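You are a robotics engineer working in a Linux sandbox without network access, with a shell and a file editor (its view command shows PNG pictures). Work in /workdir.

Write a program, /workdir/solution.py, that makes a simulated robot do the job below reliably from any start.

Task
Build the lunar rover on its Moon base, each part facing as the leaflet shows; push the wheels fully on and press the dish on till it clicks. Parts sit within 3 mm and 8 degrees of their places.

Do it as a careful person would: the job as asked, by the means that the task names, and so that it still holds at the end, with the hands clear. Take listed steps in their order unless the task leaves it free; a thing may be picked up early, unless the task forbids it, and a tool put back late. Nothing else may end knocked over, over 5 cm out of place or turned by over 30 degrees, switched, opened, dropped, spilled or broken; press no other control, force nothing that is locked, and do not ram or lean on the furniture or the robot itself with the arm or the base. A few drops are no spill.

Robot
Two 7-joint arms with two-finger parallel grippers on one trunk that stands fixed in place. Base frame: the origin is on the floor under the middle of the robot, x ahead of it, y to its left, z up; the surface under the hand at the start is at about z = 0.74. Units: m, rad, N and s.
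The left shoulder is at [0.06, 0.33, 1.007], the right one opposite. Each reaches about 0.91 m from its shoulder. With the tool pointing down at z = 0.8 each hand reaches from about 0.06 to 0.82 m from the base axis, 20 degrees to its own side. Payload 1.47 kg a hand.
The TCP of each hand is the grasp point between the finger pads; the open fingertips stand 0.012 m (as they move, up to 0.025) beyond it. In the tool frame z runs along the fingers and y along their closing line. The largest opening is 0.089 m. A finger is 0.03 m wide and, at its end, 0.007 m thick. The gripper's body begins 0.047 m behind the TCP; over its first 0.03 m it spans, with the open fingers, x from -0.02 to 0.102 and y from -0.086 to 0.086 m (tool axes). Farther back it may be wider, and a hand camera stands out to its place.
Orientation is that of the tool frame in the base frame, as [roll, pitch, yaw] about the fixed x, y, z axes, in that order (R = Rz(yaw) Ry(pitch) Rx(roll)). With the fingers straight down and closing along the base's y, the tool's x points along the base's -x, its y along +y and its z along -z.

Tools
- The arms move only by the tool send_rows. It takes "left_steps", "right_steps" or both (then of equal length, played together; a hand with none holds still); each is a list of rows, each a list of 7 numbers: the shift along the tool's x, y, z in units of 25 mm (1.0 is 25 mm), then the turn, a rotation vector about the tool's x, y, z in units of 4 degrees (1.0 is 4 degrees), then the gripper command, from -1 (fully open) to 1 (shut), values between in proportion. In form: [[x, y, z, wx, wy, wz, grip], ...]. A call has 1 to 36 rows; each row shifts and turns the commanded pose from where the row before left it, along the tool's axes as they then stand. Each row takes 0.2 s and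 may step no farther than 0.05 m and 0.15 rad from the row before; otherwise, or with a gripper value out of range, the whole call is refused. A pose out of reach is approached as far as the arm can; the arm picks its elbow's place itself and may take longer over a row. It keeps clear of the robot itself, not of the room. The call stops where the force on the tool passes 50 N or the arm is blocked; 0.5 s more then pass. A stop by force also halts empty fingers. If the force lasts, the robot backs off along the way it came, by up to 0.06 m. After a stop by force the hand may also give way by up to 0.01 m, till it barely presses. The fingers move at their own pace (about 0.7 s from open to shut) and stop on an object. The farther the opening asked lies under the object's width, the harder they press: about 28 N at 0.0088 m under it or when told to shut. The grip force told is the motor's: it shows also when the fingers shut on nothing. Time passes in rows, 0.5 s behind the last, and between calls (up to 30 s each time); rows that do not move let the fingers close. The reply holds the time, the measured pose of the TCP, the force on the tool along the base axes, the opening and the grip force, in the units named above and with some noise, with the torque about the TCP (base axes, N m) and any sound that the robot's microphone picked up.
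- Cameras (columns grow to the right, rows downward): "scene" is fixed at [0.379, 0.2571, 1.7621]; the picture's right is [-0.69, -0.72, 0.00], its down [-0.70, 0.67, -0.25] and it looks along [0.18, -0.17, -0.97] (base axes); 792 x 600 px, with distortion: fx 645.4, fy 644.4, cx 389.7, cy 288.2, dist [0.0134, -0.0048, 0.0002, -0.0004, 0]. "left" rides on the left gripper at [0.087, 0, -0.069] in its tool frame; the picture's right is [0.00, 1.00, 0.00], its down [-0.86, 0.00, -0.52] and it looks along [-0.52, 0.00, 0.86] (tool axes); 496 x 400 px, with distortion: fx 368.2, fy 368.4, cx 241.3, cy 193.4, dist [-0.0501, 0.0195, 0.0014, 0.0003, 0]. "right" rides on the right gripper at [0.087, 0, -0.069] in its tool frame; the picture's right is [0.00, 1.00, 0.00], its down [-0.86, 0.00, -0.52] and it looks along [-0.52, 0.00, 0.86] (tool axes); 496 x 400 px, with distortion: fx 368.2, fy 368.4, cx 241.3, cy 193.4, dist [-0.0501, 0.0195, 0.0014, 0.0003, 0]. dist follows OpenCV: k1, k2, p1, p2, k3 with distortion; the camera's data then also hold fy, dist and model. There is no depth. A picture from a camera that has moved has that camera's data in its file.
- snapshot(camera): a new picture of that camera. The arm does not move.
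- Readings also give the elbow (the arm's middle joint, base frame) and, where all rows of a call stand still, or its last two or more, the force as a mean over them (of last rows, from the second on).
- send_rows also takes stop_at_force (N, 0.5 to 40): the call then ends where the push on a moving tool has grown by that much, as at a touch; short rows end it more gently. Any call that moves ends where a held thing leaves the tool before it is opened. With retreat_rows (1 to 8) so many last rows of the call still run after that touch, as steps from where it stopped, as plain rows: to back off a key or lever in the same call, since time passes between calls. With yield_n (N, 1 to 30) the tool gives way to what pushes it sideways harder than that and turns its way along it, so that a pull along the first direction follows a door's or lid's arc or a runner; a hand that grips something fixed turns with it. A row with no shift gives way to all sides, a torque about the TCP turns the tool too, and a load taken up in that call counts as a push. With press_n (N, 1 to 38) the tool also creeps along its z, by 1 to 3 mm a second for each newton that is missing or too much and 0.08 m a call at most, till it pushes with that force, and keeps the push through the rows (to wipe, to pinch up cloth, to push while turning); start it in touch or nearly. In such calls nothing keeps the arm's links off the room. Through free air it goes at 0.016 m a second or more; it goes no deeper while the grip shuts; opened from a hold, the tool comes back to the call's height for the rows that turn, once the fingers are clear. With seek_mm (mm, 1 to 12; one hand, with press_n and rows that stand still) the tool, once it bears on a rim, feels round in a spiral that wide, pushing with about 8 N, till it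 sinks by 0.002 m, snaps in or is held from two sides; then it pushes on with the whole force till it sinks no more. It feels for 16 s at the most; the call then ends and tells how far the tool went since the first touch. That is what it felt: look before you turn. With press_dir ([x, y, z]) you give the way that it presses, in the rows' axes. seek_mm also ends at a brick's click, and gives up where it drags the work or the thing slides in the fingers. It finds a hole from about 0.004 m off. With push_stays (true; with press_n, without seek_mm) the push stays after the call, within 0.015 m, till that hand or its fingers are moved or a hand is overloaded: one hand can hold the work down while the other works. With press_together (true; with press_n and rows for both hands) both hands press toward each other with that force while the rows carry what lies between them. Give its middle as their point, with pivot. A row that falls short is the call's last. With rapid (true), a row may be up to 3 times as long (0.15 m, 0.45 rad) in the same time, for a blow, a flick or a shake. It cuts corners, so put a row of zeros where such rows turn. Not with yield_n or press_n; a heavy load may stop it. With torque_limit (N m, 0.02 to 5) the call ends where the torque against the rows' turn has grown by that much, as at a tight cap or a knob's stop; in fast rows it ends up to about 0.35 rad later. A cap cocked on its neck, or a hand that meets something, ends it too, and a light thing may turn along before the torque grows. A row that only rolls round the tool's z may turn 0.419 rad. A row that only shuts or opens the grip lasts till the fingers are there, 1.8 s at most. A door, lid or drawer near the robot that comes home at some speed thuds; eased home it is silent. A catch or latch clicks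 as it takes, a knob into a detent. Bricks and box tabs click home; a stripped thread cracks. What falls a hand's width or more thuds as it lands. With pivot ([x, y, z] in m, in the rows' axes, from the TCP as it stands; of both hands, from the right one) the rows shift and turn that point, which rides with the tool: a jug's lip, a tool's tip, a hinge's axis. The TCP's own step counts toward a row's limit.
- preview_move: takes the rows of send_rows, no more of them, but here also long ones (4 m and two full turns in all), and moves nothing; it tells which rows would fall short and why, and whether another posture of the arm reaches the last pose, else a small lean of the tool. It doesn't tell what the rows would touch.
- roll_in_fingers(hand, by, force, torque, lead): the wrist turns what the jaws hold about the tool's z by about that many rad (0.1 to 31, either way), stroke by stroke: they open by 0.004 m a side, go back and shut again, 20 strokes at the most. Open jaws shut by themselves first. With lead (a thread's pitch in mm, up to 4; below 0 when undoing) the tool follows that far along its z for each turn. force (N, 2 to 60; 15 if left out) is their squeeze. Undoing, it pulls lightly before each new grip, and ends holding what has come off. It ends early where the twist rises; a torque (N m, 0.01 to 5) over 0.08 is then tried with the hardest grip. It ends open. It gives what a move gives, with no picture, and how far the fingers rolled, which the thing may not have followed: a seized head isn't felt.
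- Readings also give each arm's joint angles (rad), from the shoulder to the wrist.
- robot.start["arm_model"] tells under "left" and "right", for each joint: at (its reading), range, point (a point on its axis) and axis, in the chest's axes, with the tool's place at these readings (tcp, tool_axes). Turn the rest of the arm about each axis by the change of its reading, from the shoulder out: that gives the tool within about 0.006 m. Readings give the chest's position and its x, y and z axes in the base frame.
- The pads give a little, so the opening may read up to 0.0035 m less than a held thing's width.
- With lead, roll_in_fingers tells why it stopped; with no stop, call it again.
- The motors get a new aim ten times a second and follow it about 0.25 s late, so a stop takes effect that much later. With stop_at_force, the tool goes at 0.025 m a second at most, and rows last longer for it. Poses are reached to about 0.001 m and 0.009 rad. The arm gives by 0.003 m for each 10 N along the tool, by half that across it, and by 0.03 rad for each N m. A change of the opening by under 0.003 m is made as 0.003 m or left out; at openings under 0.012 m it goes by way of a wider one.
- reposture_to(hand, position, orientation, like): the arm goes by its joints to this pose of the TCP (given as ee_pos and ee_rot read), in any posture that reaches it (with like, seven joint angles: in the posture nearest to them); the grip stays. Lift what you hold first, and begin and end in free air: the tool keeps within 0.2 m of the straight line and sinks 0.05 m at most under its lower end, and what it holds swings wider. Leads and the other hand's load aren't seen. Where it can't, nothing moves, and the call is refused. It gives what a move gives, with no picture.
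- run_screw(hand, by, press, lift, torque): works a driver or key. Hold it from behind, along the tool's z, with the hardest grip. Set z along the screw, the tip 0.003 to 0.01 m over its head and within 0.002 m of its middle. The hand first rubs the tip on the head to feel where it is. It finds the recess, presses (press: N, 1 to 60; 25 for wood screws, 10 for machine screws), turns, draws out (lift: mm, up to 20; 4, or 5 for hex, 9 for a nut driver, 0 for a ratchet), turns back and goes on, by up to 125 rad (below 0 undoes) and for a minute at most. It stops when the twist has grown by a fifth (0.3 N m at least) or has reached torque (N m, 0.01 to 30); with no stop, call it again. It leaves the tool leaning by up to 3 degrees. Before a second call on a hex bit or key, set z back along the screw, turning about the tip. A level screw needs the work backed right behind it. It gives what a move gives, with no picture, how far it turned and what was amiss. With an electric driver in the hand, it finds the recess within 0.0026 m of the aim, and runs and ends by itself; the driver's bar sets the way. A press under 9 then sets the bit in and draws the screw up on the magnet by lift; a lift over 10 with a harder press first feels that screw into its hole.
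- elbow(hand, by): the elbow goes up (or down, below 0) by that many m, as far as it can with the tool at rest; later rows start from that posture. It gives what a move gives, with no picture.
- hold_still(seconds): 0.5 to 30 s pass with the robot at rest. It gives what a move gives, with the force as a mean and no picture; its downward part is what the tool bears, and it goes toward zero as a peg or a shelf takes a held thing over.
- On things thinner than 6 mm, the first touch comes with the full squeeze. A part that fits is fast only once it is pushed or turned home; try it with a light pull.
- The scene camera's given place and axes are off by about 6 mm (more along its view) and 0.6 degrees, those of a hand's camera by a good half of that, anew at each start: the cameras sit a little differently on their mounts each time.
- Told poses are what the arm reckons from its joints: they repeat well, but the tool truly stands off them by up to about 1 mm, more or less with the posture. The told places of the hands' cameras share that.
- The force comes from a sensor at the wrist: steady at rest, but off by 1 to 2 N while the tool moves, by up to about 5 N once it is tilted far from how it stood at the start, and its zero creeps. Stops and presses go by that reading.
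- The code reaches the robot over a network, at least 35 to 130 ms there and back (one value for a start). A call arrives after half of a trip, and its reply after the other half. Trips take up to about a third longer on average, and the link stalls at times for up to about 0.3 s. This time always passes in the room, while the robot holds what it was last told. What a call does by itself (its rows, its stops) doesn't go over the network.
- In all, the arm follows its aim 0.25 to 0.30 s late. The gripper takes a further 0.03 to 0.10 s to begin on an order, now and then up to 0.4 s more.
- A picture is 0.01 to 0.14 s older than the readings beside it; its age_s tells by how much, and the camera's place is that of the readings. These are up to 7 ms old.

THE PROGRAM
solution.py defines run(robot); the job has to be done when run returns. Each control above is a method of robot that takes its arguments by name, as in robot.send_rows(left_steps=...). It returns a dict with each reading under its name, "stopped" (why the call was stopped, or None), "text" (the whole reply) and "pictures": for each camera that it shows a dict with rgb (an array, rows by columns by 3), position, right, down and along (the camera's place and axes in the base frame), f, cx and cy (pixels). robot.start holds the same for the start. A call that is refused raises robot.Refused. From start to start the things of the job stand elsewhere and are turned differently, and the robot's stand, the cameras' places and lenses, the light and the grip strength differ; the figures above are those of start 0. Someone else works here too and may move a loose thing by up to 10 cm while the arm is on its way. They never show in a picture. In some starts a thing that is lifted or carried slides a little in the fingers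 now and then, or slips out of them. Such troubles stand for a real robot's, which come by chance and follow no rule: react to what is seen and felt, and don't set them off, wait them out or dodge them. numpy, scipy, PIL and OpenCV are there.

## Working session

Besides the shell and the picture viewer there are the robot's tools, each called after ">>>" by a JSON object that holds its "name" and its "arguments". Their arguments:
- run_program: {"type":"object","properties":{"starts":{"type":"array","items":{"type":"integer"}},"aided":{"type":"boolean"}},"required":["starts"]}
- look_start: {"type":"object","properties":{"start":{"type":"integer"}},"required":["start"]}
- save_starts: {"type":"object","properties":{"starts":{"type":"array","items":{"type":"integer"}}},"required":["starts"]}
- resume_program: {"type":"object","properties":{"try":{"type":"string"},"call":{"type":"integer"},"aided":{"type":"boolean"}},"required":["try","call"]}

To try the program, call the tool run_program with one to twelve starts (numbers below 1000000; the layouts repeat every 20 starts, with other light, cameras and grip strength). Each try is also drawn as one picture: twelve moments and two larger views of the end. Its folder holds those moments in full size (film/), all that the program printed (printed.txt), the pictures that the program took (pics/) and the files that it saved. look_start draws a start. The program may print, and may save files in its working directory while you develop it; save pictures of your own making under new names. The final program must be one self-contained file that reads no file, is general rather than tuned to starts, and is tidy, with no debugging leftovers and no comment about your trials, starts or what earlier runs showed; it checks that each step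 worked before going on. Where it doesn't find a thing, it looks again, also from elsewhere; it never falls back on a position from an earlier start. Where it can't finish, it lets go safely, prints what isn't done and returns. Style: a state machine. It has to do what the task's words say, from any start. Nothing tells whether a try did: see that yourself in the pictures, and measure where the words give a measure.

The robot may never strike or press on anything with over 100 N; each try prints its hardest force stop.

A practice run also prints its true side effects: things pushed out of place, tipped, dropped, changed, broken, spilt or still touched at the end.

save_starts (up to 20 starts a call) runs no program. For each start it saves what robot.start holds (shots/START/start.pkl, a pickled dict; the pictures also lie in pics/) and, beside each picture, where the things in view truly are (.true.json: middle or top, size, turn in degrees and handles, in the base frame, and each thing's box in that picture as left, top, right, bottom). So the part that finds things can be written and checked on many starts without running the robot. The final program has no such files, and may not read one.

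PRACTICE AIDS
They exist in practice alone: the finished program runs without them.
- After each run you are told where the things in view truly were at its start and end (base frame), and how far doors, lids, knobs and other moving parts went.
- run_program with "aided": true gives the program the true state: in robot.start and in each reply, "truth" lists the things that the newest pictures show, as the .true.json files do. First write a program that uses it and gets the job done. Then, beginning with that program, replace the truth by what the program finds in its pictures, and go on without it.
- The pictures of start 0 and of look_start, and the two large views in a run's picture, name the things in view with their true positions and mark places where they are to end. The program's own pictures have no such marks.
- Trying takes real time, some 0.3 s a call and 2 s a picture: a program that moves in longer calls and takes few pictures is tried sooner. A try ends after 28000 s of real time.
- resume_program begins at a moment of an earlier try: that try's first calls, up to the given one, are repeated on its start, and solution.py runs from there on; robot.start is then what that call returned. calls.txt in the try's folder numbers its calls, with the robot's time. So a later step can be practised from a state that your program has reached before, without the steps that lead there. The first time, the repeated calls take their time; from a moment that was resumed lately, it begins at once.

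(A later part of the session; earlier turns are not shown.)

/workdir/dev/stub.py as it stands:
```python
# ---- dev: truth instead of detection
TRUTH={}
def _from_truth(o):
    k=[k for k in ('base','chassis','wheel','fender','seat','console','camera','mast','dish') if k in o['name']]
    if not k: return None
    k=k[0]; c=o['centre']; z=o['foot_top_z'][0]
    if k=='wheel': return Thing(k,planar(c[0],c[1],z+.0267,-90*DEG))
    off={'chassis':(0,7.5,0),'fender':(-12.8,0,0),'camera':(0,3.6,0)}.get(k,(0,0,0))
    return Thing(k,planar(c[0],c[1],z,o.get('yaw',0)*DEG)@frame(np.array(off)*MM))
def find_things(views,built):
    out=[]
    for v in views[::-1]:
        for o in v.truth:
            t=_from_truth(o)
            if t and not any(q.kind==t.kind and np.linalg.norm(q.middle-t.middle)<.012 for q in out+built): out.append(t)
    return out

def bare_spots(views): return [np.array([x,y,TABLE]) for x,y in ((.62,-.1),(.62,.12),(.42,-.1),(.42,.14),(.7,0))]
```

```bash
cd /workdir/dev; cat build.sh; cat p1_geom.py p2_models.py
```

```text
#!/bin/bash
# build.sh            -> final solution.py ; build.sh tail.py stub.py x.py -> dev build
cd /workdir/dev
python3 - "$@" <<'P'
import glob,sys
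parts=sorted(glob.glob('p[0-9]_*.py'))+sys.argv[1:]
open('../solution.py','w').write('\n\n\n'.join(open(p).read().strip('\n') for p in parts)+'\n')
P
python3 -m py_compile ../solution.py && wc -l ../solution.py
from copy import copy
from dataclasses import dataclass
from functools import cached_property, lru_cache
from itertools import product

import cv2
import numpy as np
from scipy.spatial import ConvexHull
from scipy.spatial.transform import Rotation

MM = 1e-3
DEG = np.pi / 180
EX, EY, EZ = np.eye(3)


# ---------------------------------------------------------------- poses

def frame(position=(0, 0, 0), rotation=None):
    """4 x 4 pose from a position and a rotation matrix."""
    pose = np.eye(4)
    pose[:3, 3] = position
    if rotation is not None:
        pose[:3, :3] = rotation
    return pose


def rot(vectors):
    vectors = np.array(vectors, float)
    return Rotation.from_rotvec(vectors.reshape(-1, 3)).as_matrix().reshape(vectors.shape + (3,))


def rotvec(matrix):
    return Rotation.from_matrix(matrix[:3, :3]).as_rotvec()


def planar(x, y, z, yaw=0.0):
    return frame((x, y, z), rot(EZ * yaw))


def inverse(pose):
    return frame(-pose[:3, :3].T @ pose[:3, 3], pose[:3, :3].T)


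def shifted(pose, shift):
    return frame(pose[:3, 3] + shift, pose[:3, :3])


def apply(pose, points):
    return np.asarray(points) @ pose[:3, :3].T + pose[:3, 3]


def nudge(twist):
    """Pose from a shift and a rotation vector."""
    return frame(twist[:3], rot(twist[3:]))


def twist_of(pose):
    return np.r_[pose[:3, 3], rotvec(pose)]


def yaw_of(pose):
    return float(np.arctan2(pose[1, 0], pose[0, 0]))


def wrap(angle, period=2 * np.pi):
    return (angle + period / 2) % period - period / 2


def unit(vectors):
    return vectors / np.maximum(np.linalg.norm(vectors, axis=-1, keepdims=True), 1e-12)


# ---------------------------------------------------------------- shapes

WHITE, GREY, BLACK, ORANGE, BLUE, GOLD = range(6)


class Shape:
    """A part's surface, given in mm and kept in m: triangles that hide things, edges that show."""

    def __init__(self):
        self.tris = np.zeros((0, 3, 3))
        self.tri_paint = np.zeros(0, int)
        self.ends = np.zeros((0, 2, 3))
        self.normals = np.zeros((0, 2, 3))
        self.crease = np.zeros(0)
        self.outline = np.zeros(0)
        self.paint = np.zeros(0, int)

    def _edges(self, start, end, normal_a, normal_b, crease, outline, paint):
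        count = len(start)
        self.ends = np.r_[self.ends, np.stack([start, end], 1)]
        self.normals = np.r_[self.normals, np.stack([normal_a, normal_b], 1)]
        self.crease = np.r_[self.crease, np.broadcast_to(crease, count)]
        self.outline = np.r_[self.outline, np.broadcast_to(outline, count)]
        self.paint = np.r_[self.paint, np.full(count, paint)]

    def loft(self, rings, paint, crease=0.5, outline=1.0):
        """A solid through rings of equally many points; crease and outline weigh its edges."""
        a = np.array(rings, float) * MM
        b = np.roll(a, -1, 1)
        centres = np.broadcast_to(a.mean(1, keepdims=True), a.shape)
        tris = np.concatenate([np.stack(corners, -2).reshape(-1, 3, 3) for corners in (
            (a[:-1], b[:-1], b[1:]), (a[:-1], b[1:], a[1:]),
            (centres[0], b[0], a[0]), (centres[-1], a[-1], b[-1]))])
        if np.linalg.det(tris).sum() < 0:
            return self.loft(np.array(rings)[:, ::-1], paint, crease, outline)
        side = unit(np.cross(b[1:] - a[:-1], a[1:] - b[:-1]))
        first = unit(np.cross(b[0] - centres[0], a[0] - centres[0]))
        last = unit(np.cross(a[-1] - centres[-1], b[-1] - centres[-1]))
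        faces = np.concatenate([first[None], side, last[None]])
        for edge in ((a, b, faces[:-1], faces[1:]), (a[:-1], a[1:], side, np.roll(side, 1, 1))):
            start, end, one, other = (item.reshape(-1, 3) for item in edge)
            sharp = np.sum(one * other, 1) < np.cos(35 * DEG)
            self._edges(start, end, one, other, crease * sharp, outline, paint)
        self.tris = np.r_[self.tris, tris]
        self.tri_paint = np.r_[self.tri_paint, np.full(len(tris), paint)]
        return self

    def box(self, x, y, z, paint, **weights):
        corners = [(x[0], y[0]), (x[1], y[0]), (x[1], y[1]), (x[0], y[1])]
        return self.loft([[(u, v, w) for u, v in corners] for w in z], paint, **weights)

    def lathe(self, profile, paint, centre=(0, 0, 0), axis=2, sides=20, **weights):
        """A turned solid; the profile lists (radius, place along the axis)."""
        return self.loft([circle(r, h, axis, sides) + centre for r, h in profile], paint, **weights)

    def mark(self, points, normal, weight=1.0, closed=False):
        """A painted line on a face with that normal."""
        points = np.array(points, float) * MM
        start, end = (points, np.roll(points, -1, 0)) if closed else (points[:-1], points[1:])
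        normal = np.broadcast_to(normal, start.shape)
        self._edges(start, end, normal, normal, weight, 0.0, WHITE)
        return self

    def add(self, other, pose):
        """Takes in another shape that stands at this pose."""
        self.tris = np.r_[self.tris, apply(pose, other.tris)]
        self.ends = np.r_[self.ends, apply(pose, other.ends)]
        self.normals = np.r_[self.normals, other.normals @ pose[:3, :3].T]
        for name in ("tri_paint", "crease", "outline", "paint"):
            setattr(self, name, np.r_[getattr(self, name), getattr(other, name)])
        return self

    def scatter(self, count):
        """Points spread evenly over the surface, and the triangle of each."""
        sides = self.tris[:, 1:] - self.tris[:, :1]
        area = np.cumsum(np.linalg.norm(np.cross(sides[:, 0], sides[:, 1]), axis=1))
        index = np.searchsorted(area, (np.arange(count) + 0.5) / count * area[-1])
        shares = np.arange(count)[:, None] * (0.7548777, 0.5698403) % 1
        shares = np.where(shares.sum(1, keepdims=True) > 1, 1 - shares, shares)
        return self.tris[index, 0] + np.einsum("nk,nki->ni", shares, sides[index]), index

    @cached_property
    def cloud(self):
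        """Points on the faces and edges, about 3 mm apart."""
        along = np.linspace(self.ends[:, 0], self.ends[:, 1], 60).reshape(-1, 3)
        points = np.r_[along, self.scatter(12000)[0]]
        return points[np.unique(np.round(points / (3 * MM)), axis=0, return_index=True)[1]]

    @cached_property
    def middle(self):
        return (self.cloud.min(0) + self.cloud.max(0)) / 2


def circle(radius, height, axis=2, sides=20):
    angle = (np.arange(sides) + 0.5) * 2 * np.pi / sides
    radius = radius * (1 + (np.pi / sides) ** 2 / 3)
    ring = np.c_[radius * np.cos(angle), radius * np.sin(angle), np.full(sides, height)]
    return np.roll(ring, (axis + 1) % 3, axis=1)


def span(middle, size):
    return middle - size / 2, middle + size / 2


def hidden(points, tris, margin=0.4 * MM):
    """Which points lie behind the triangles; all in camera axes."""
    if not len(points) or not len(tris):
        return np.zeros(len(points), bool)
    flat = tris[..., :2] / np.maximum(tris[..., 2:], 1e-3)
    seen = points[:, :2] / points[:, 2:]
    near = np.all((flat.max(1) >= seen.min(0)) & (flat.min(1) <= seen.max(0)), 1)
    tris = tris[near & (tris[..., 2].min(1) > 0.01)]
    tris = tris[np.linalg.det(tris) < -1e-13]
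    if not len(tris):
        return np.zeros(len(points), bool)
    dual = np.linalg.inv(tris).astype(np.float32)
    points = (points - margin * unit(points)).astype(np.float32)
    a, b, c = (points @ dual[:, :, k].T for k in range(3))
    return np.any((a >= 0) & (b >= 0) & (c >= 0) & (a + b + c > 1), 1)
# ---------------------------------------------------------------- the kit
# Every part has its origin under the middle of its socket; +y is the rover's rear.

def trapezoid(front_half, rear_half, front, rear, z):
    return [(-front_half, front, z), (front_half, front, z), (rear_half, rear, z), (-rear_half, rear, z)]


def base_shape():
    shape = Shape().box((-84.9, 84.9), (-124.5, 124.5), (0, 15), GREY, crease=1.0)
    shape.loft([trapezoid(16.8, 27.1, -45.8, 40.1, 15), trapezoid(16.8, 27.1, -45.8, 40.1, 31.3),
                trapezoid(13.8, 23.1, -42.4, 36.6, 31.3), trapezoid(12.4, 21.7, -41, 35.2, 29.9),
                trapezoid(12.4, 21.7, -41, 35.2, 15)], BLACK)
    for x, y, radius in ((-66.9, 97.4, 9.7), (-18.6, 86.1, 6.6), (-18.2, 61.8, 7.5), (-34.4, 44.4, 8.6),
                         (47.2, 75.2, 9.5), (-53.2, 7.3, 6), (37.7, -52.7, 4.6), (-60.6, -90, 5.7),
                         (16.8, -106.4, 9.4)):
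        shape.mark(circle(radius, 15, 2, 12) + (x, y, 0), EZ, 0.5, closed=True)
    return shape


def chassis_shape():
    shape = Shape().box((-42.4, 42.4), (-114.9, 99.9), (26.4, 33.7), WHITE)
    shape.loft([trapezoid(11.5, 20.5, -40, 34, z) for z in (0, 26.4)], BLACK, crease=0, outline=0.1)
    stud, faint = (33.7, 44), {"crease": 0.4, "outline": 0.4}
    for side in (-1, 1):
        for y in (-68, 68):
            shape.lathe([(3, side * 46.2), (3, side * 65.6), (2, side * 66.6)], GREY, (0, y, 30), 0, 12, crease=0)
            shape.lathe([(3.9, side * 42.4), (3.9, side * 46.2)], BLACK, (0, y, 30), 0, 12)
            shape.box(span(side * 33, 6.8), span(y, 12.8), stud, WHITE, **faint)
        shape.box(span(side * 21, 15.8), span(22, 9.8), stud, WHITE, **faint)
    shape.box(span(0, 13.8), span(-20, 6.8), stud, WHITE, **faint)
    shape.box(span(24, 7.9), span(-103, 7.9), stud, WHITE, **faint)
    shape.lathe([(4.4, stud[0]), (4.4, stud[1])], WHITE, (-24, -103, 0), 2, 12, **faint)
    shape.box(span(0, 29.2), (-79.7, -44.6), (33.7, 51.7), GOLD)
    shape.box(span(0, 29.7), (60.3, 93.7), (33.7, 51.6), WHITE, **faint)
    for y in (66.1, 69.1, 85.1, 88.1):
        shape.mark([(-15, y, 51.9), (15, y, 51.9)], EZ)
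    return shape


def wheel_shape():
    shape = Shape().lathe([(18.4, -5), (18.4, -8.6), (24.5, -8.6), (26.8, -6.6), (26.8, 6.6), (24.5, 8.6),
                           (18.4, 8.6), (18.4, 5)], BLACK, axis=0, sides=36, crease=0)
    shape.lathe([(7, -8.1), (7, 8.1)], GREY, axis=0, sides=16, crease=0.2, outline=0.2)
    for side in (-1, 1):
        shape.mark(circle(18.4, side * 8.6, 0, 24), side * EX, closed=True)
        shape.mark(circle(3.1, side * 8.1, 0, 12), side * EX, closed=True)
    return shape


def fender_shape():
    shape = Shape().box(span(0, 14.7), span(0, 21.8), (0, 28.3), ORANGE)
    section = ((7.2, 29.7), (33, 29.7), (33, 32.5), (7.2, 32.5))
    return shape.loft([[(x, r * np.sin(a), r * np.cos(a) - 4.2) for x, r in section]
                       for a in np.linspace(-59.4, 59.4, 17) * DEG], ORANGE, crease=0.2)


def seat_shape():
    shape = Shape().box(span(0, 30), span(0, 26), (0, 12), GREY, crease=0.3, outline=0.4)
    shape.box(span(0, 33.5), (-16.5, 16.8), (12, 16.3), BLUE, crease=0.3)
    shape.box(span(0, 33.3), (11.5, 16.9), (16.3, 45), BLUE, crease=0.3)
    for y in (-9.75, -7.45, 1.25, 3.55):
        shape.mark([(-16.7, y, 16.5), (16.7, y, 16.5)], EZ)
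    for z in (25.15, 27.45, 35.05, 37.35):
        shape.mark([(-16.7, 11.2, z), (16.7, 11.2, z)], -EY, 0.5)
        shape.mark([(-16.7, 17.2, z), (16.7, 17.2, z)], EY, 0.5)
    return shape


def console_shape():
    shape = Shape().box(span(0, 23.7), span(0, 15.8), (0, 22.5), BLACK, crease=0.1)
    shape.box(span(0, 27.5), span(0, 15.6), (22.5, 41), BLACK, crease=0.2)
    for x in (-7, 7):
        shape.mark(circle(4.4, 41, 2, 12) + (x, 2.4, 0), EZ, closed=True)
        shape.mark(circle(4.7, 7.8, 1, 12) + (x, 0, 34.2), EY, closed=True)
    return shape


def camera_shape():
    shape = Shape().box(span(0, 17.9), span(0, 17.9), (0, 11.6), GREY)
    shape.box(span(0, 8.5), span(0, 8), (11.6, 22.4), GREY, crease=0.2, outline=0.5)
    shape.box(span(0, 15.4), (-9.7, 13.7), (22.4, 37.4), GOLD)
    return shape.lathe([(5.6, -9.7), (5.6, -20.7)], BLACK, (0, 0, 29.9), 1, 16, crease=0.2)


def mast_shape():
    shape = Shape().lathe([(9.5, 0), (9.5, 12), (5.9, 12), (5.9, 55), (8, 55), (8, 58), (4, 58), (4, 65.2)], WHITE)
    for z in (34.3, 38):
        ring = circle(6.1, z, 2, 16)
        shape.mark(ring, unit((ring + np.roll(ring, -1, 0)) * (1, 1, 0)), 1.5, closed=True)
    return shape


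def dish_shape():
    shape = Shape().lathe([(8.9, 0), (8.9, 11)], GREY)
    shape.lathe([(8.9, 11), (17.4, 12), (27, 18.1), (27, 20.8), (17.4, 14.5), (6, 11.9)], GOLD, sides=36, crease=0.3)
    return shape.lathe([(6, 11.9), (6, 32.6)], GREY)


SHAPES = {"base": base_shape(), "chassis": chassis_shape(), "wheel": wheel_shape(), "fender": fender_shape(),
          "seat": seat_shape(), "console": console_shape(), "camera": camera_shape(), "mast": mast_shape(),
          "dish": dish_shape()}
TABLE = 0.740
FLOORS = (TABLE, TABLE + 4 * MM)  # the table's top and the trays' floor


@lru_cache(None)
def symmetries(kind):
    """The turns that leave a part looking as before."""
    angles = np.arange(0, 360, 15) * DEG
    if kind == "wheel":
        return np.array([frame(rotation=rot(EZ * flip) @ rot(EX * a)) for flip in (0, np.pi) for a in angles])
    if kind in ("mast", "dish"):
        return np.array([frame(rotation=rot(EZ * a)) for a in angles])
    return np.eye(4)[None]


@lru_cache(None)
def rests(kind):
    """The ways that a part can lie on a level top, upright first: poses that put its weight over the origin."""
    tris = SHAPES[kind].tris
    volumes = np.linalg.det(tris)
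    weight = volumes @ tris.sum(1) / (4 * volumes.sum())
    planes = ConvexHull(tris.reshape(-1, 3)).equations
    downs, heights = planes[:, :3], -planes[:, :3] @ weight - planes[:, 3]
    stable = ((weight + heights[:, None] * downs) @ downs.T + planes[:, 3]).max(1) < 0.02 * MM
    found = []
    for k in sorted(np.flatnonzero(stable), key=lambda k: downs[k, 2]):
        if all((symmetries(kind)[:, :3, :3] @ downs[k] @ pose[2, :3]).min() > -np.cos(12 * DEG) for pose in found):
            axes = Rotation.align_vectors([-EZ, EX], [downs[k], EX + 0.01 * EY], [1e6, 1])[0].as_matrix()
            found.append(frame(EZ * heights[k] - axes @ weight, axes))
    return found[:1] if kind in ("base", "chassis") else found


@dataclass(eq=False)
class Thing:
    kind: str
    pose: np.ndarray

    @property
    def shape(self):
        return SHAPES[self.kind]

    @property
    def cloud(self):
        return apply(self.pose, self.shape.cloud)

    @property
    def middle(self):
        return apply(self.pose, self.shape.middle)


@dataclass(eq=False)
class Place:
    """Where a part belongs on its host, the way that it goes on there, and how far."""
    kind: str
    host: str
    pose: np.ndarray
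    way: np.ndarray
    depth: float
    part: Thing = None
    done: bool = False


SAG = {"fender": frame((0.3 * MM, 0, 0.55 * MM), rot(EY * 4.5 * DEG))}  # a fender's weight leans it on its stud


def leaflet():
    """The places in the leaflet's order."""
    def stud(kind, x, y, yaw=0.0):
        return Place(kind, "chassis", planar(x * MM, y * MM, 33.7 * MM, yaw), -EZ, 10.4 * MM)

    corners = [(side, y) for side in (-1, 1) for y in (-68, 68)]
    return [Place("chassis", "base", frame(EZ * 15.5 * MM), -EZ, 16 * MM),
            *(Place("wheel", "chassis", frame(np.array([54.5 * side, y, 30]) * MM), -side * EX, 20.4 * MM)
              for side, y in corners),
            *(stud("fender", 33 * side, y, np.pi * (side < 0)) for side, y in corners),
            stud("seat", -21, 22), stud("seat", 21, 22), stud("console", 0, -20),
            stud("camera", 24, -103), stud("mast", -24, -103),
            Place("dish", "mast", frame(EZ * 58 * MM), -EZ, 7.2 * MM)]


# ---------------------------------------------------------------- the hand

OPEN, EMPTY = 0.0887, 0.002
DOWN = np.diag([-1.0, 1.0, -1.0])
CAMERA_PITCH = 31.1 * DEG
MOUNT = frame((0.087, 0, -0.069), rot(-EY * CAMERA_PITCH) @ rot(EZ * np.pi / 2))


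def finger_reach(opening):
    """How far the fingertips stand beyond the TCP."""
    return np.sqrt(0.055 ** 2 - ((opening - 0.0183) / 2) ** 2) - 0.031


def fingers_shape(opening):
    """Both fingers in the tool's axes, a little larger than they are."""
    tip, inner = finger_reach(opening) / MM, opening / 2 / MM
    shape = Shape()
    for side in (-1, 1):
        shape.box((-16.5, 16.5), (side * (inner - 0.4), side * (inner + 8.5)), (tip - 42, tip + 1), BLACK)
        shape.box((-11, 11), (side * (inner + 1), side * (inner + 18)), (tip - 75, tip - 9), BLACK)
    return shape


def finger_marks(opening):
    """The fingers' edges that the hand's camera sees against the room."""
    tip, inner = finger_reach(opening) / MM - 0.35, opening / 2 / MM
    shape = Shape()
    for side in (-1, 1):
        pad, joint, back = (side * (inner + y) for y in (0.1, 2, 7.66))
        shape.mark([(-14.3, pad, tip - 27), (-14.3, pad, tip + 0.1), (14.3, pad, tip + 0.1)], -side * EY)
        shape.mark([(15.4, joint, tip - 0.1), (15.4, back, tip - 0.1), (15.4, back, tip - 11)], EX)
    return shape
```

```bash
cd /workdir/dev; cat p3_view.py p4_fit.py
```

```text
# ---------------------------------------------------------------- pictures

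class View:
    """A hand camera's picture, with its lens and the pose of the tool that carried it."""

    def __init__(self, picture, position, opening, eye):
        self.rgb = cv2.GaussianBlur(np.asarray(picture["rgb"], np.float32), (0, 0), 0.6)
        self.size = np.array(self.rgb.shape[1::-1])
        self.focal = np.array([picture["f"], picture.get("fy", picture["f"])], float)
        self.centre = np.array([picture["cx"], picture["cy"]], float)
        self.dist = np.array(picture.get("dist", np.zeros(5)), float)
        axes = Rotation.from_matrix(np.array([picture["right"], picture["down"], picture["along"]], float).T)
        self.tool = frame(position, axes.as_matrix() @ MOUNT[:3, :3].T)
        self.opening, self.eye = opening, eye

    @property
    def pose(self):
        return self.tool @ MOUNT @ self.eye

    def blockers(self, things=()):
        """The triangles of the fingers and of these things, in the camera's axes."""
        to_camera = inverse(self.pose)
        return np.concatenate([apply(to_camera @ self.tool, fingers_shape(self.opening).tris)]
                              + [apply(to_camera @ thing.pose, thing.shape.tris) for thing in things])

    def pixels(self, points):
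        """Pixels of points given in the camera's axes."""
        depth = np.maximum(points[..., 2], 1e-3)
        x, y = np.clip(points[..., 0] / depth, -1.2, 1.2), np.clip(points[..., 1] / depth, -1.2, 1.2)
        k1, k2, p1, p2, k3 = self.dist
        rr = x * x + y * y
        gain = 1 + rr * (k1 + rr * (k2 + rr * k3))
        return np.stack([x * gain + 2 * p1 * x * y + p2 * (rr + 2 * x * x),
                         y * gain + p1 * (rr + 2 * y * y) + 2 * p2 * x * y], -1) * self.focal + self.centre

    def project(self, points):
        return self.pixels(apply(inverse(self.pose), points))

    def inside(self, pixels, border=3):
        return np.all((pixels >= border) & (pixels <= self.size - 1 - border), -1)

    def on_plane(self, pixels, height):
        """Where the rays of these pixels meet a level plane."""
        matrix = np.array([[self.focal[0], 0, self.centre[0]], [0, self.focal[1], self.centre[1]], [0, 0, 1]])
        flat = cv2.undistortPoints(np.array(pixels, float).reshape(-1, 1, 2), matrix, self.dist).reshape(-1, 2)
        pose = self.pose
        rays = np.c_[flat, np.ones(len(flat))] @ pose[:3, :3].T
        return pose[:3, 3] + rays * (height - pose[2, 3]) / np.minimum(rays[:, 2:], -0.05)

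    @cached_property
    def edges(self):
        """For eight directions, how clearly each pixel lies on or next to an edge across that direction."""
        gx, gy = (cv2.Sobel(self.rgb, -1, k, 1 - k, scale=1 / 8) for k in (1, 0))
        xx, xy, yy = (np.sum(a * b, 2) for a, b in ((gx, gx), (gx, gy), (gy, gy)))
        energy, heading = xx + yy, np.arctan2(2 * xy, xx - yy)
        clear = energy / (energy + (0.06 * (self.rgb.mean(2) + 40)) ** 2)
        maps = [clear * np.maximum(np.cos(heading - k * np.pi / 4), 0) ** 2 for k in range(8)]
        return np.array([cv2.GaussianBlur(item.astype(np.float32), (0, 0), 0.8) for item in maps])


def lookup(image, pixels):
    pixels = pixels.astype(np.float32)
    return cv2.remap(image, pixels[..., 0], pixels[..., 1], cv2.INTER_LINEAR, borderMode=cv2.BORDER_REPLICATE)


class Trace:
    """Points along the edges of a shape that a view should show."""

    def __init__(self, shape, local, view, blockers, spacing=3.0):
        eye = inverse(local)[:3, 3]
        facing = np.einsum("eki,ei->ek", shape.normals, unit(eye - shape.ends.mean(1)))
        rim = (facing[:, 0] > 0) != (facing[:, 1] > 0)
        weight = np.where(rim, shape.outline, shape.crease * (facing.min(1) > 0.12))
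        edges = np.flatnonzero(weight > 0)
        ends = view.pixels(apply(local, shape.ends[edges]))
        reach = np.r_[0, np.cumsum(np.minimum(np.linalg.norm(ends[:, 1] - ends[:, 0], axis=1), 600))]
        marks = np.arange(spacing / 2, reach[-1], spacing)
        index = np.searchsorted(reach, marks) - 1
        edge, share = edges[index], (marks - reach[index]) / np.diff(reach)[index]
        way = shape.ends[edge, 1] - shape.ends[edge, 0]
        points = shape.ends[edge, 0] + way * share[:, None]
        seen = apply(local, points)
        pixels = view.pixels(seen)
        keep = view.inside(pixels) & (seen[:, 2] > 0.03)
        keep[keep] = ~hidden(seen[keep], np.r_[apply(local, shape.tris), blockers])
        self.points, self.pixels, self.weight = points[keep], pixels[keep], weight[edge[keep]]
        ahead = view.pixels(apply(local, self.points + 0.1 * MM * unit(way[keep]))) - self.pixels
        self.normal = unit(ahead[:, ::-1] * (1, -1))

    def contrast(self, view, offsets):
        """The picture's step and brightness at each offset (pixels, half a pixel apart) across each point."""
        offsets = np.r_[offsets[0] - 1, offsets[0] - 0.5, offsets, offsets[-1] + 0.5, offsets[-1] + 1]
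        across = self.pixels[:, None] + offsets[None, :, None] * self.normal[:, None]
        along = self.normal[:, None, ::-1] * (1, -1)
        colour = sum(lookup(view.rgb, across + k * along) for k in (-1.2, 0, 1.2)) / 3
        step = colour[:, 3:-1] - colour[:, 1:-3]
        return np.linalg.norm(step, axis=2), (colour[:, 4:] + colour[:, :-4]).mean(2) / 2
# ---------------------------------------------------------------- fitting shapes to pictures

def slopes(trace, local, view):
    """How far each point of a trace moves across its edge with each of the shape's six motions."""
    steps = view.pixels(apply(local, trace.points)[:, None] + 1e-5 * np.eye(3)) - trace.pixels[:, None]
    slope = np.einsum("nki,ni->nk", steps, trace.normal) / 1e-5 @ local[:3, :3]
    return np.c_[slope, np.cross(trace.points, slope)]


def match(trace, view, sigma):
    """The offset of the picture's edge from each point of a trace, and how much to trust it."""
    limit = max(2.0, np.ceil(2.5 * sigma))
    offsets = np.arange(-limit, limit + 0.01, 0.5)
    step, level = trace.contrast(view, offsets)
    strength = (step / (level + 40))[:, 1:-1]
    clear = strength ** 2 / (strength ** 2 + 0.08 ** 2)
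    clear *= (step[:, 1:-1] >= step[:, :-2]) & (step[:, 1:-1] > step[:, 2:])
    best = np.argmax(clear * np.sqrt(strength) * np.exp(-0.5 * (offsets[1:-1] / sigma) ** 2), 1)
    rows = np.arange(len(best))
    before, peak, after = (step[rows, best + k] for k in range(3))
    vertex = 0.25 * (before - after) / np.minimum(before - 2 * peak + after, -1e-6)
    offset = offsets[best + 1] + np.clip(vertex, -0.5, 0.5)
    return offset, clear[rows, best] * np.exp(-0.5 * (offset / sigma) ** 2)


def refine(shape, pose, views, slack, others=(), prior=None, sigmas=(3, 2, 1.5, 1, 0.8)):
    """Fits a shape's pose to the views' edges; slack is how far it may go (mm and degrees, own axes).

    Gives the pose and its support: the share of the shape's edges that the pictures bear out.
    """
    stiffness = np.diag(1 / (np.array(slack, float) * np.repeat((MM, DEG), 3)) ** 2)
    blockers = [view.blockers(others) if others is not None else np.zeros((0, 3, 3)) for view in views]
    to_prior, support = inverse(pose if prior is None else prior), 0.0
    for sigma in sigmas:
        normal, pull = stiffness.copy(), -stiffness @ twist_of(to_prior @ pose)
        found = expected = 0.0
        for view, blocker in zip(views, blockers):
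            local = inverse(view.pose) @ pose
            trace = Trace(shape, local, view, blocker)
            if len(trace.points) < 8:
                continue
            offset, trust = match(trace, view, sigma)
            slope = slopes(trace, local, view)
            weighted = slope.T * (trust * trace.weight) / max(sigma, 1.0) ** 2
            normal += weighted @ slope
            pull += weighted @ offset
            found += trust @ trace.weight
            expected += trace.weight.sum()
        pose = pose @ nudge(np.linalg.solve(normal, pull))
        support = found / (expected + 5)
    return pose, support


def shift_scores(maps, layers, pixels, weight, reach):
    """The weighted sum of maps[layer] over the pixels, for each shift of them all by up to reach."""
    steps = np.arange(-reach, reach + 1)
    x, y = (np.clip(np.rint(pixels[:, k, None]).astype(int) + steps, 0, maps.shape[2 - k] - 1) for k in (0, 1))
    return np.tensordot(weight, maps[layers[:, None, None], y[:, :, None], x[:, None, :]], 1)


def edge_scores(trace, view, reach):
    layers = np.rint(np.arctan2(trace.normal[:, 1], trace.normal[:, 0]) * 8 / np.pi).astype(int) % 8
    return shift_scores(view.edges, layers, trace.pixels, trace.weight / (trace.weight.sum() + 5), reach)


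def best_shift(scores):
    row, column = np.unravel_index(np.argmax(scores), scores.shape)
    return scores[row, column], np.array([column, row]) - len(scores) // 2


def slide(pose, point, view, shift, normal=EZ):
    """Moves a pose within a plane so that this point of it goes by that many pixels in the view."""
    basis = np.linalg.svd(normal[None])[2][1:]
    pixel = view.project(point)
    slope = (view.project(point + MM * basis) - pixel) / MM
    return shifted(pose, np.linalg.lstsq(slope.T, shift, rcond=None)[0] @ basis)


def locate(shape, pose, view, slack, others=(), reach=20, turns=(0,), axis=EZ):
    """Finds a shape near a pose: tries turns about the axis and shifts across it, then refines the best."""
    blockers, to_camera, trials = view.blockers(others), inverse(view.pose), []
    for angle in turns:
        turned = frame(pose[:3, 3], rot(axis * angle * DEG) @ pose[:3, :3])
        trace = Trace(shape, to_camera @ turned, view, blockers, 4)
        if len(trace.points) >= 8:
            score, shift = best_shift(edge_scores(trace, view, reach))
            trials.append((score, slide(turned, apply(turned, trace.points.mean(0)), view, shift, axis)))
    starts = [pose] + [start for _, start in sorted(trials, key=lambda trial: -trial[0])[:1]]
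    return max((refine(shape, start, [view], slack, others) for start in starts), key=lambda fit: fit[1])


def calibrate(views):
    """How the camera truly sits on its mount, from the open fingers in these views; None if they don't show."""
    view = copy(views[0])
    view.rgb, view.tool, view.eye = np.max([item.rgb for item in views], 0), inverse(MOUNT), np.eye(4)
    marks = Shape().add(finger_marks(np.mean([item.opening for item in views])), view.tool)
    slack, nominal = (3, 3, 3, 0.3, 0.3, 0.3), np.eye(4)
    starts = [frame((x * MM, y * MM, 0)) for x in (-4, 0, 4) for y in (-4, 0, 4)]
    pose, support = max((refine(marks, start, [view], slack, None, nominal, (9, 6, 4, 3, 2, 1.5, 1, 1))
                         for start in starts), key=lambda fit: fit[1])
    return inverse(pose) if support > 0.5 else None
```

```bash
cd /workdir/dev; cat p6_arm.py p7_plan.py
```

```text
# ---------------------------------------------------------------- the arms

UPPER_ARM, FOREARM = 0.298, 0.351
HAND_BALLS = np.array([(0, 0, 0, 25), (0, 0, -40, 45), (0, 40, -85, 45), (0, -40, -85, 45), (80, 0, -70, 35),
                       (0, 0, -140, 50), (0, 0, -195, 50), (0, 0, -247, 55)]) * MM


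def pointing(swing, spin):
    """The tool's axes when it is headed by spin and then leant from straight down by swing."""
    return rot(swing) @ rot(EZ * spin) @ DOWN


def swing_of(poses):
    axis = np.cross(-EZ, poses[..., :3, 2])
    return unit(axis) * np.arctan2(np.linalg.norm(axis, axis=-1), -poses[..., 2, 2])[..., None]


def spin_of(poses):
    upright = np.swapaxes(rot(swing_of(poses)), -1, -2) @ poses[..., :3, :3] @ DOWN
    return np.arctan2(upright[..., 1, 0], upright[..., 0, 0])


def gap_between(pose, other):
    """How far apart two poses are: in m and in rad."""
    twist = twist_of(inverse(pose) @ other)
    return np.linalg.norm(twist[:3]), np.linalg.norm(twist[3:])


class Arm:
    """One arm with its gripper and camera. Rows are steps from the pose last asked for: that is aim."""

    def __init__(self, robot, name):
        self.robot, self.name, self.reply = robot, name, robot.start
        self.side = 1 if name == "left" else -1
        self.shoulder = np.array([0.06, 0.33 * self.side, self.reply["chest position"][2]])
        self.aim = self.tool
        self.spin = self.side * ((self.side * spin_of(self.aim) + np.pi / 2) % (2 * np.pi) - np.pi / 2)
        self.grip = -1.0
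        self.eye = np.eye(4)
        self.clicks = 0

    def read(self, what):
        return np.array(self.reply[f"{self.name}_{what}"], float)

    @property
    def tool(self):
        return frame(self.read("ee_pos"), Rotation.from_euler("xyz", self.read("ee_rot")).as_matrix())

    @property
    def opening(self):
        return float(self.read("opening"))

    @property
    def force(self):
        return self.read("wrist_force")

    def wrist(self, poses):
        """Where the wrist is for these tool poses, seen from the shoulder."""
        along = poses[..., :3, 2]
        back = self.shoulder - (poses[..., :3, 3] - 0.247 * along)
        return 0.076 * unit(back - np.sum(back * along, -1, keepdims=True) * along) - back

    def balls(self, pose):
        """Hand and forearm at a tool pose, as balls: their middles and radii."""
        wrist = self.wrist(pose)
        reach, out = np.linalg.norm(wrist), unit(wrist)
        ahead = (reach ** 2 + UPPER_ARM ** 2 - FOREARM ** 2) / (2 * reach)
        elbow = ahead * out + np.sqrt(max(UPPER_ARM ** 2 - ahead ** 2, 0)) * unit(EZ - out[2] * out)
        return (np.r_[apply(pose, HAND_BALLS[:, :3]), self.shoulder + np.linspace(wrist, elbow, 6)],
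                np.r_[HAND_BALLS[:, 3], np.full(6, 0.06)])

    def posture(self, poses):
        """For tool poses: how far the wrist is from the shoulder, its roll from one stop, and the spin for that."""
        out = self.wrist(poses)
        bearing = np.arctan2(out[..., 1], out[..., 0])
        roll = (self.side * (spin_of(poses) - bearing)) % (2 * np.pi)
        return np.linalg.norm(out, axis=-1), roll, bearing + self.side * roll

    def row(self, start, end):
        twist = twist_of(inverse(start) @ end)
        return [*(twist[:3] / 0.025).tolist(), *(twist[3:] / (4 * DEG)).tolist(), self.grip]

    def send(self, poses, **options):
        """Goes through the poses, a row to each; tells whether it got to the last."""
        for first in range(0, len(poses), 36):
            chain = [self.aim] + poses[first:first + 36]
            rows = [self.row(start, end) for start, end in zip(chain, chain[1:])]
            self.reply = self.robot.send_rows(**{f"{self.name}_steps": rows}, **options)
            self.clicks += any(sound in str(self.reply.get("heard")) for sound in ("click", "snap"))
            distance, angle = gap_between(chain[-1], self.tool)
            arrived = not self.reply["stopped"] and distance < 4 * MM and angle < 2.5 * DEG
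            self.aim = chain[-1] @ nudge(twist_of(inverse(chain[-1]) @ self.tool) * (0.5 if arrived else 1.0))
            for pose in chain:
                self.spin += wrap(spin_of(pose) - self.spin)
            self.spin += wrap(spin_of(self.aim) - self.spin)
            if not arrived:
                return False
        return True

    def glide(self, *goals, pace=0.035, **options):
        """Goes to each goal in a straight line, turning the way round that the wrist allows."""
        poses, start, spin = [], self.aim, self.spin
        for goal in goals:
            turn = wrap(spin_of(goal) - spin)
            if abs(turn) > 10 * DEG:
                turn = self.posture(goal)[2] - spin
            shift, lean = goal[:3, 3] - start[:3, 3], swing_of(goal) - swing_of(start)
            count = int(max(np.linalg.norm(shift) / pace, (abs(turn) + np.linalg.norm(lean)) / 0.145)) + 1
            for share in np.arange(1, count + 1) / count:
                axes = pointing(swing_of(start) + share * lean, spin + share * turn)
                poses.append(frame(start[:3, 3] + share * shift, axes))
            poses.append(goal)
            start, spin = goal, spin + turn
        return self.send(poses, **options)

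    def settle(self, goal):
        """Takes out the last millimetre by what the arm reads."""
        for _ in range(2):
            distance, angle = gap_between(goal, self.tool)
            if distance > 0.6 * MM or angle > 0.7 * DEG:
                self.aim = self.tool
                self.send([goal])

    def touch(self, goal):
        """Comes straight down on something that should be met at the goal, until it is felt."""
        self.glide(shifted(goal, EZ * (self.aim[2, 3] - goal[2, 3])))
        zero = self.force
        self.glide(shifted(goal, EZ * 2 * MM), pace=0.003, stop_at_force=2)
        for _ in range(7):
            if self.force[2] - zero[2] > 0.9:
                break
            self.send([shifted(self.aim, -EZ * 0.7 * MM)])

        """The fingers go that far apart with the next rows; 0 grips."""
        self.grip = float(np.clip(1 - 2 * opening / OPEN, -1, 1))

    def spread(self, opening):
        self.set_grip(opening)
        self.send([self.aim])

    def look(self):
        self.reply = self.robot.hold_still(seconds=0.5)
        picture = self.robot.snapshot(camera=self.name)["pictures"][self.name]
        return View(picture, self.read("ee_pos"), self.opening, self.eye)

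    def viewpoint(self, target, distance, roll, slant):
        """The tool pose whose camera looks at the target from that far, slant off straight down."""
        out = np.array(target) - self.shoulder
        heading = np.arctan2(out[1], out[0]) + self.side * roll
        camera = rot(EZ * heading) @ rot(EY * (CAMERA_PITCH - slant)) @ DOWN @ MOUNT[:3, :3]
        return frame(target - distance * camera[:, 2], camera) @ inverse(MOUNT)

    @property
    def parking(self):
        return frame((0.30, 0.48 * self.side, 1.02), pointing((0, 0, 0), self.side * 90 * DEG))
# ---------------------------------------------------------------- grips and their planning

# Where each part can be held: closing axis, middle of the grip (mm), width (mm), and a cost.
HOLDS = {
    "chassis": [(EX, (0, -6, 30), 84.8, 0)],
    "wheel": [(EY, (0, 0, 0), 53.4, 0), (EX, (0, 0, 20), 17.2, 4)],
    "fender": [(EX, (12.8, 0, 26.5), 40.4, 0), (EY, (-1, 0, 23), 21.8, 1)],
    "seat": [(EY, (0, 14.2, 40), 5.6, 0), (EY, (0, 0.2, 14.2), 33.4, 1), (EX, (0, 14, 36), 33.4, 2)],
    "console": [(EY, (0, 0, 34), 15.6, 0), (EX, (0, 0, 34), 27.5, 0.5)],
    "camera": [(EX, (0, 2, 32), 15.4, 0), (EY, (0, -3.5, 30), 34.4, 2)],
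    "mast": [(EY, (0, 0, 28), 11.8, 0)],
    "dish": [(EY, (0, 0, 29), 12, 0), (EY, (0, 0, 19.5), 54, 12)],
}
SPREAD = 5 * MM  # how far each finger stands off a part before the grip
RELEASE = 3.5 * MM  # and after it
MAX_STRETCH = 0.63
MAX_COST = 40


@dataclass(eq=False)
class Grip:
    """The tool's pose in a part's axes, the width held, and how poor a grip that is."""
    pose: np.ndarray
    width: float
    cost: float

    def opening(self, gap):
        return min(max(self.width + 2 * gap, 0.014), OPEN)


def box_distance(points, low, high):
    return np.linalg.norm(np.maximum(np.maximum(low - points, points - high), 0), axis=1).min(initial=1.0)


def hand_boxes(width, opening):
    """The room that the hand takes while it comes in open and shuts: boxes in the tool's axes, for y > 0."""
    tip, inner, outer = finger_reach(width) + MM, width / 2, opening / 2
    return np.array([[(-0.016, inner, -0.050), (0.016, outer + 0.008, tip)],
                     [(-0.009, inner, -0.050), (0.009, outer + 0.016, tip - 0.012)],
                     [(-0.020, inner, -0.050), (0.020, outer + 0.038, tip - 0.045)],
                     [(-0.048, 0, -0.300), (0.045, 0.075, -0.042)],
                     [(0.045, 0, -0.100), (0.106, 0.025, -0.046)]])


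def hand_corners(tool, width, opening):
    boxes = hand_boxes(width, opening)
    corners = [boxes[:, (i, j, k), (0, 1, 2)] for i in (0, 1) for j in (0, 1) for k in (0, 1)]
    return apply(tool, np.concatenate([corner * (1, side, 1) for corner in corners for side in (-1, 1)]))


@lru_cache(None)
def grips(kind):
    """All the ways to hold a part: the fingers leant about the closing axis, shifted, deep or shallow."""
    found = []
    for (axis, middle, width, cost), sign, lean in product(HOLDS[kind], (1, -1), np.arange(-180, 180, 10)):
        closing, width = sign * axis, width * MM
        along = rot(closing * lean * DEG) @ -EZ
        axes = np.array([np.cross(closing, along), closing, along]).T
        local = (SHAPES[kind].cloud - np.array(middle) * MM) @ axes
        wider = local[np.abs(local[:, 1]) > width / 2 + 0.6 * MM] / MM
        for depth, shift in product((4, 7, 10, 13), (0, -7, 7, -11, 11)):
            if local[:, 2].min() / MM < depth - 62 and kind != "chassis":
                continue
            if np.any((np.abs(wider[:, 0] - shift) < 17) & (np.abs(wider[:, 2] - depth + 18) < 20)):
                continue
            tcp = np.array(middle) * MM + axes @ (shift * MM, 0, depth * MM - finger_reach(width))
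            weakness = max(0, 10 - depth) ** 2 / 12 + shift ** 2 / 70
            found.append(Grip(frame(tcp, axes), width, cost + weakness))
    return found


class Room:
    """What the hand must keep clear of: the things seen, the table, and whatever stands behind them."""

    def __init__(self, things, extent):
        self.cloud = np.concatenate([np.zeros((0, 3))] + [thing.cloud for thing in things])
        self.backs = np.array([(np.cos(angle), np.sin(angle), -0.55) for angle in (0, 15 * DEG)])
        self.limits = (extent[:, :2] @ self.backs[:, :2].T).max(0) + 0.025 + self.backs[:, 2] * TABLE
        self.floor = FLOORS[1]

    def around(self, points, radius=0.15):
        """The part of the room round something that stands at these points."""
        room = copy(self)
        room.cloud = self.cloud[np.linalg.norm(self.cloud[:, :2] - points.mean(0)[:2], axis=1) < radius]
        room.floor = min(self.floor, points[:, 2].min())
        return room

    def clearance(self, tool, width, opening):
        corners = hand_corners(tool, width, opening)
        lowest = corners[:, 2].min()
        points = apply(inverse(tool), self.cloud[self.cloud[:, 2] > lowest - 6 * MM])
        points[:, 1] = np.abs(points[:, 1])
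        return min(lowest - self.floor, *(box_distance(points, *box) for box in hand_boxes(width, opening)))

    def overhang(self, tool):
        """How far the hand's camera stands out over where nothing has been looked at."""
        return max(0.0, (self.backs @ apply(tool, (0.105, 0, -0.05)) - self.limits).max())

    def top_along(self, start, end, radius):
        """The height of the tallest thing within radius of a line."""
        way, points = (end - start)[:2], self.cloud[:, :2] - start[:2]
        share = np.clip(points @ way / max(way @ way, 1e-9), 0, 1)
        near = np.linalg.norm(points - share[:, None] * way, axis=1) < radius
        return self.cloud[near, 2].max(initial=TABLE + 0.03)


def strain(arm, tools):
    """How hard these tool poses are for an arm; infinite where it can't take them."""
    lean = np.arccos(np.clip(-tools[..., 2, 2], -1, 1)) / DEG
    cost = np.full(lean.shape, np.inf)
    upright = lean < 52
    if upright.any():
        stretch, roll, _ = arm.posture(tools[upright])
        from_stop = np.minimum(roll, 2 * np.pi - roll) / DEG
        cost[upright] = np.where(stretch < MAX_STRETCH, 0, np.inf) + (
            lean[upright] / 10 + (lean[upright] / 25) ** 2 + (np.maximum(stretch - 0.59, 0) / 0.02) ** 2
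            + np.maximum(25 - from_stop, 0) ** 2 / 150)
    return cost


class Site:
    """One end of a move: the poses that a part has or may take there, and what they cost with each grip."""

    def __init__(self, arm, kind, poses, room, gap, options, watch=None):
        self.room, self.gap, self.options = room.around(Thing(kind, poses[0]).cloud), gap, options
        self.poses = (np.array(poses)[:, None] @ symmetries(kind)).reshape(-1, 4, 4)
        self.tools = self.poses @ np.array([grip.pose for grip in options])[:, None]
        self.costs = strain(arm, self.tools)
        if watch is not None:
            seen = self.tools[..., :2, 3] + 0.05 * self.tools[..., :2, 0]
            self.costs += np.linalg.norm(seen - watch[:2], axis=-1) / 0.04
        self.bounds = self.costs.min(1)

    def best(self, index, limit):
        """The least cost of a grip here, and the part's pose for it."""
        grip, pose = self.options[index], None
        for k in np.argsort(self.costs[index]):
            if self.costs[index, k] >= limit:
                break
            tool = self.tools[index, k]
            clear = self.room.clearance(tool, grip.width, grip.opening(self.gap)) / MM
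            cost = self.costs[index, k] + max(0, 5 - clear) ** 2 / 2.5 + self.room.overhang(tool) / 0.004
            if clear > 1 and cost < limit:
                limit, pose = cost, self.poses[k]
        return (np.inf, None) if pose is None else (limit, pose)


@dataclass(eq=False)
class Move:
    """A part taken by one arm with one grip from one pose to another."""
    arm: Arm
    thing: Thing
    grip: Grip
    start: np.ndarray
    end: np.ndarray
    cost: float


def best_move(arm, thing, source, target, limit=np.inf):
    """The cheapest move between two sites, or None."""
    own = np.array([grip.cost for grip in source.options])
    bounds, move = own + source.bounds + target.bounds, None
    for index in np.argsort(bounds)[:250]:
        if bounds[index] >= limit:
            break
        placing, end = target.best(index, limit - own[index] - source.bounds[index])
        if end is None:
            continue
        picking, start = source.best(index, limit - own[index] - placing)
        if start is not None:
            limit = own[index] + picking + placing
            move = Move(arm, thing, source.options[index], start, end, limit)
    return move


def touches(arm, point, room):
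    """The best tool poses that set the shut fingertips on a point from above, each with its cost."""
    room, found = room.around(point[None]), []
    for spin, axis, lean in product(range(0, 360, 20), (EX, EY), range(-40, 41, 10)):
        axes = rot(EZ * spin * DEG) @ DOWN @ rot(axis * lean * DEG)
        edge = np.r_[-np.sign(axes[2, :2].round(3)) * (0.014, 0.007), finger_reach(0)]
        tool = frame(point - axes @ edge, axes)
        cost = strain(arm, tool[None])[0] + room.overhang(tool) / 0.004
        if cost < np.inf and (lean or axis is EX) and room.clearance(shifted(tool, EZ * 8 * MM), 0, 0) > 3 * MM:
            found.append((cost, tool))
    return sorted(found, key=lambda touch: touch[0])[:120]


def separation(balls, others):
    return (np.linalg.norm(balls[0][:, None] - others[0], axis=2) - balls[1][:, None] - others[1]).min()


def best_pair(arms, points, room):
    """The cheapest way for two arms to touch a point each: its cost and the two tool poses."""
    options = [[(cost, tool, arm.balls(tool)) for cost, tool in touches(arm, point, room)]
               for arm, point in zip(arms, points)]
    pairs = ((one[0] + other[0] + (max(0, 0.06 - separation(one[2], other[2])) / 0.012) ** 2, (one[1], other[1]))
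             for one, other in product(*options))
    return min(pairs, key=lambda pair: pair[0], default=(np.inf, None))
```

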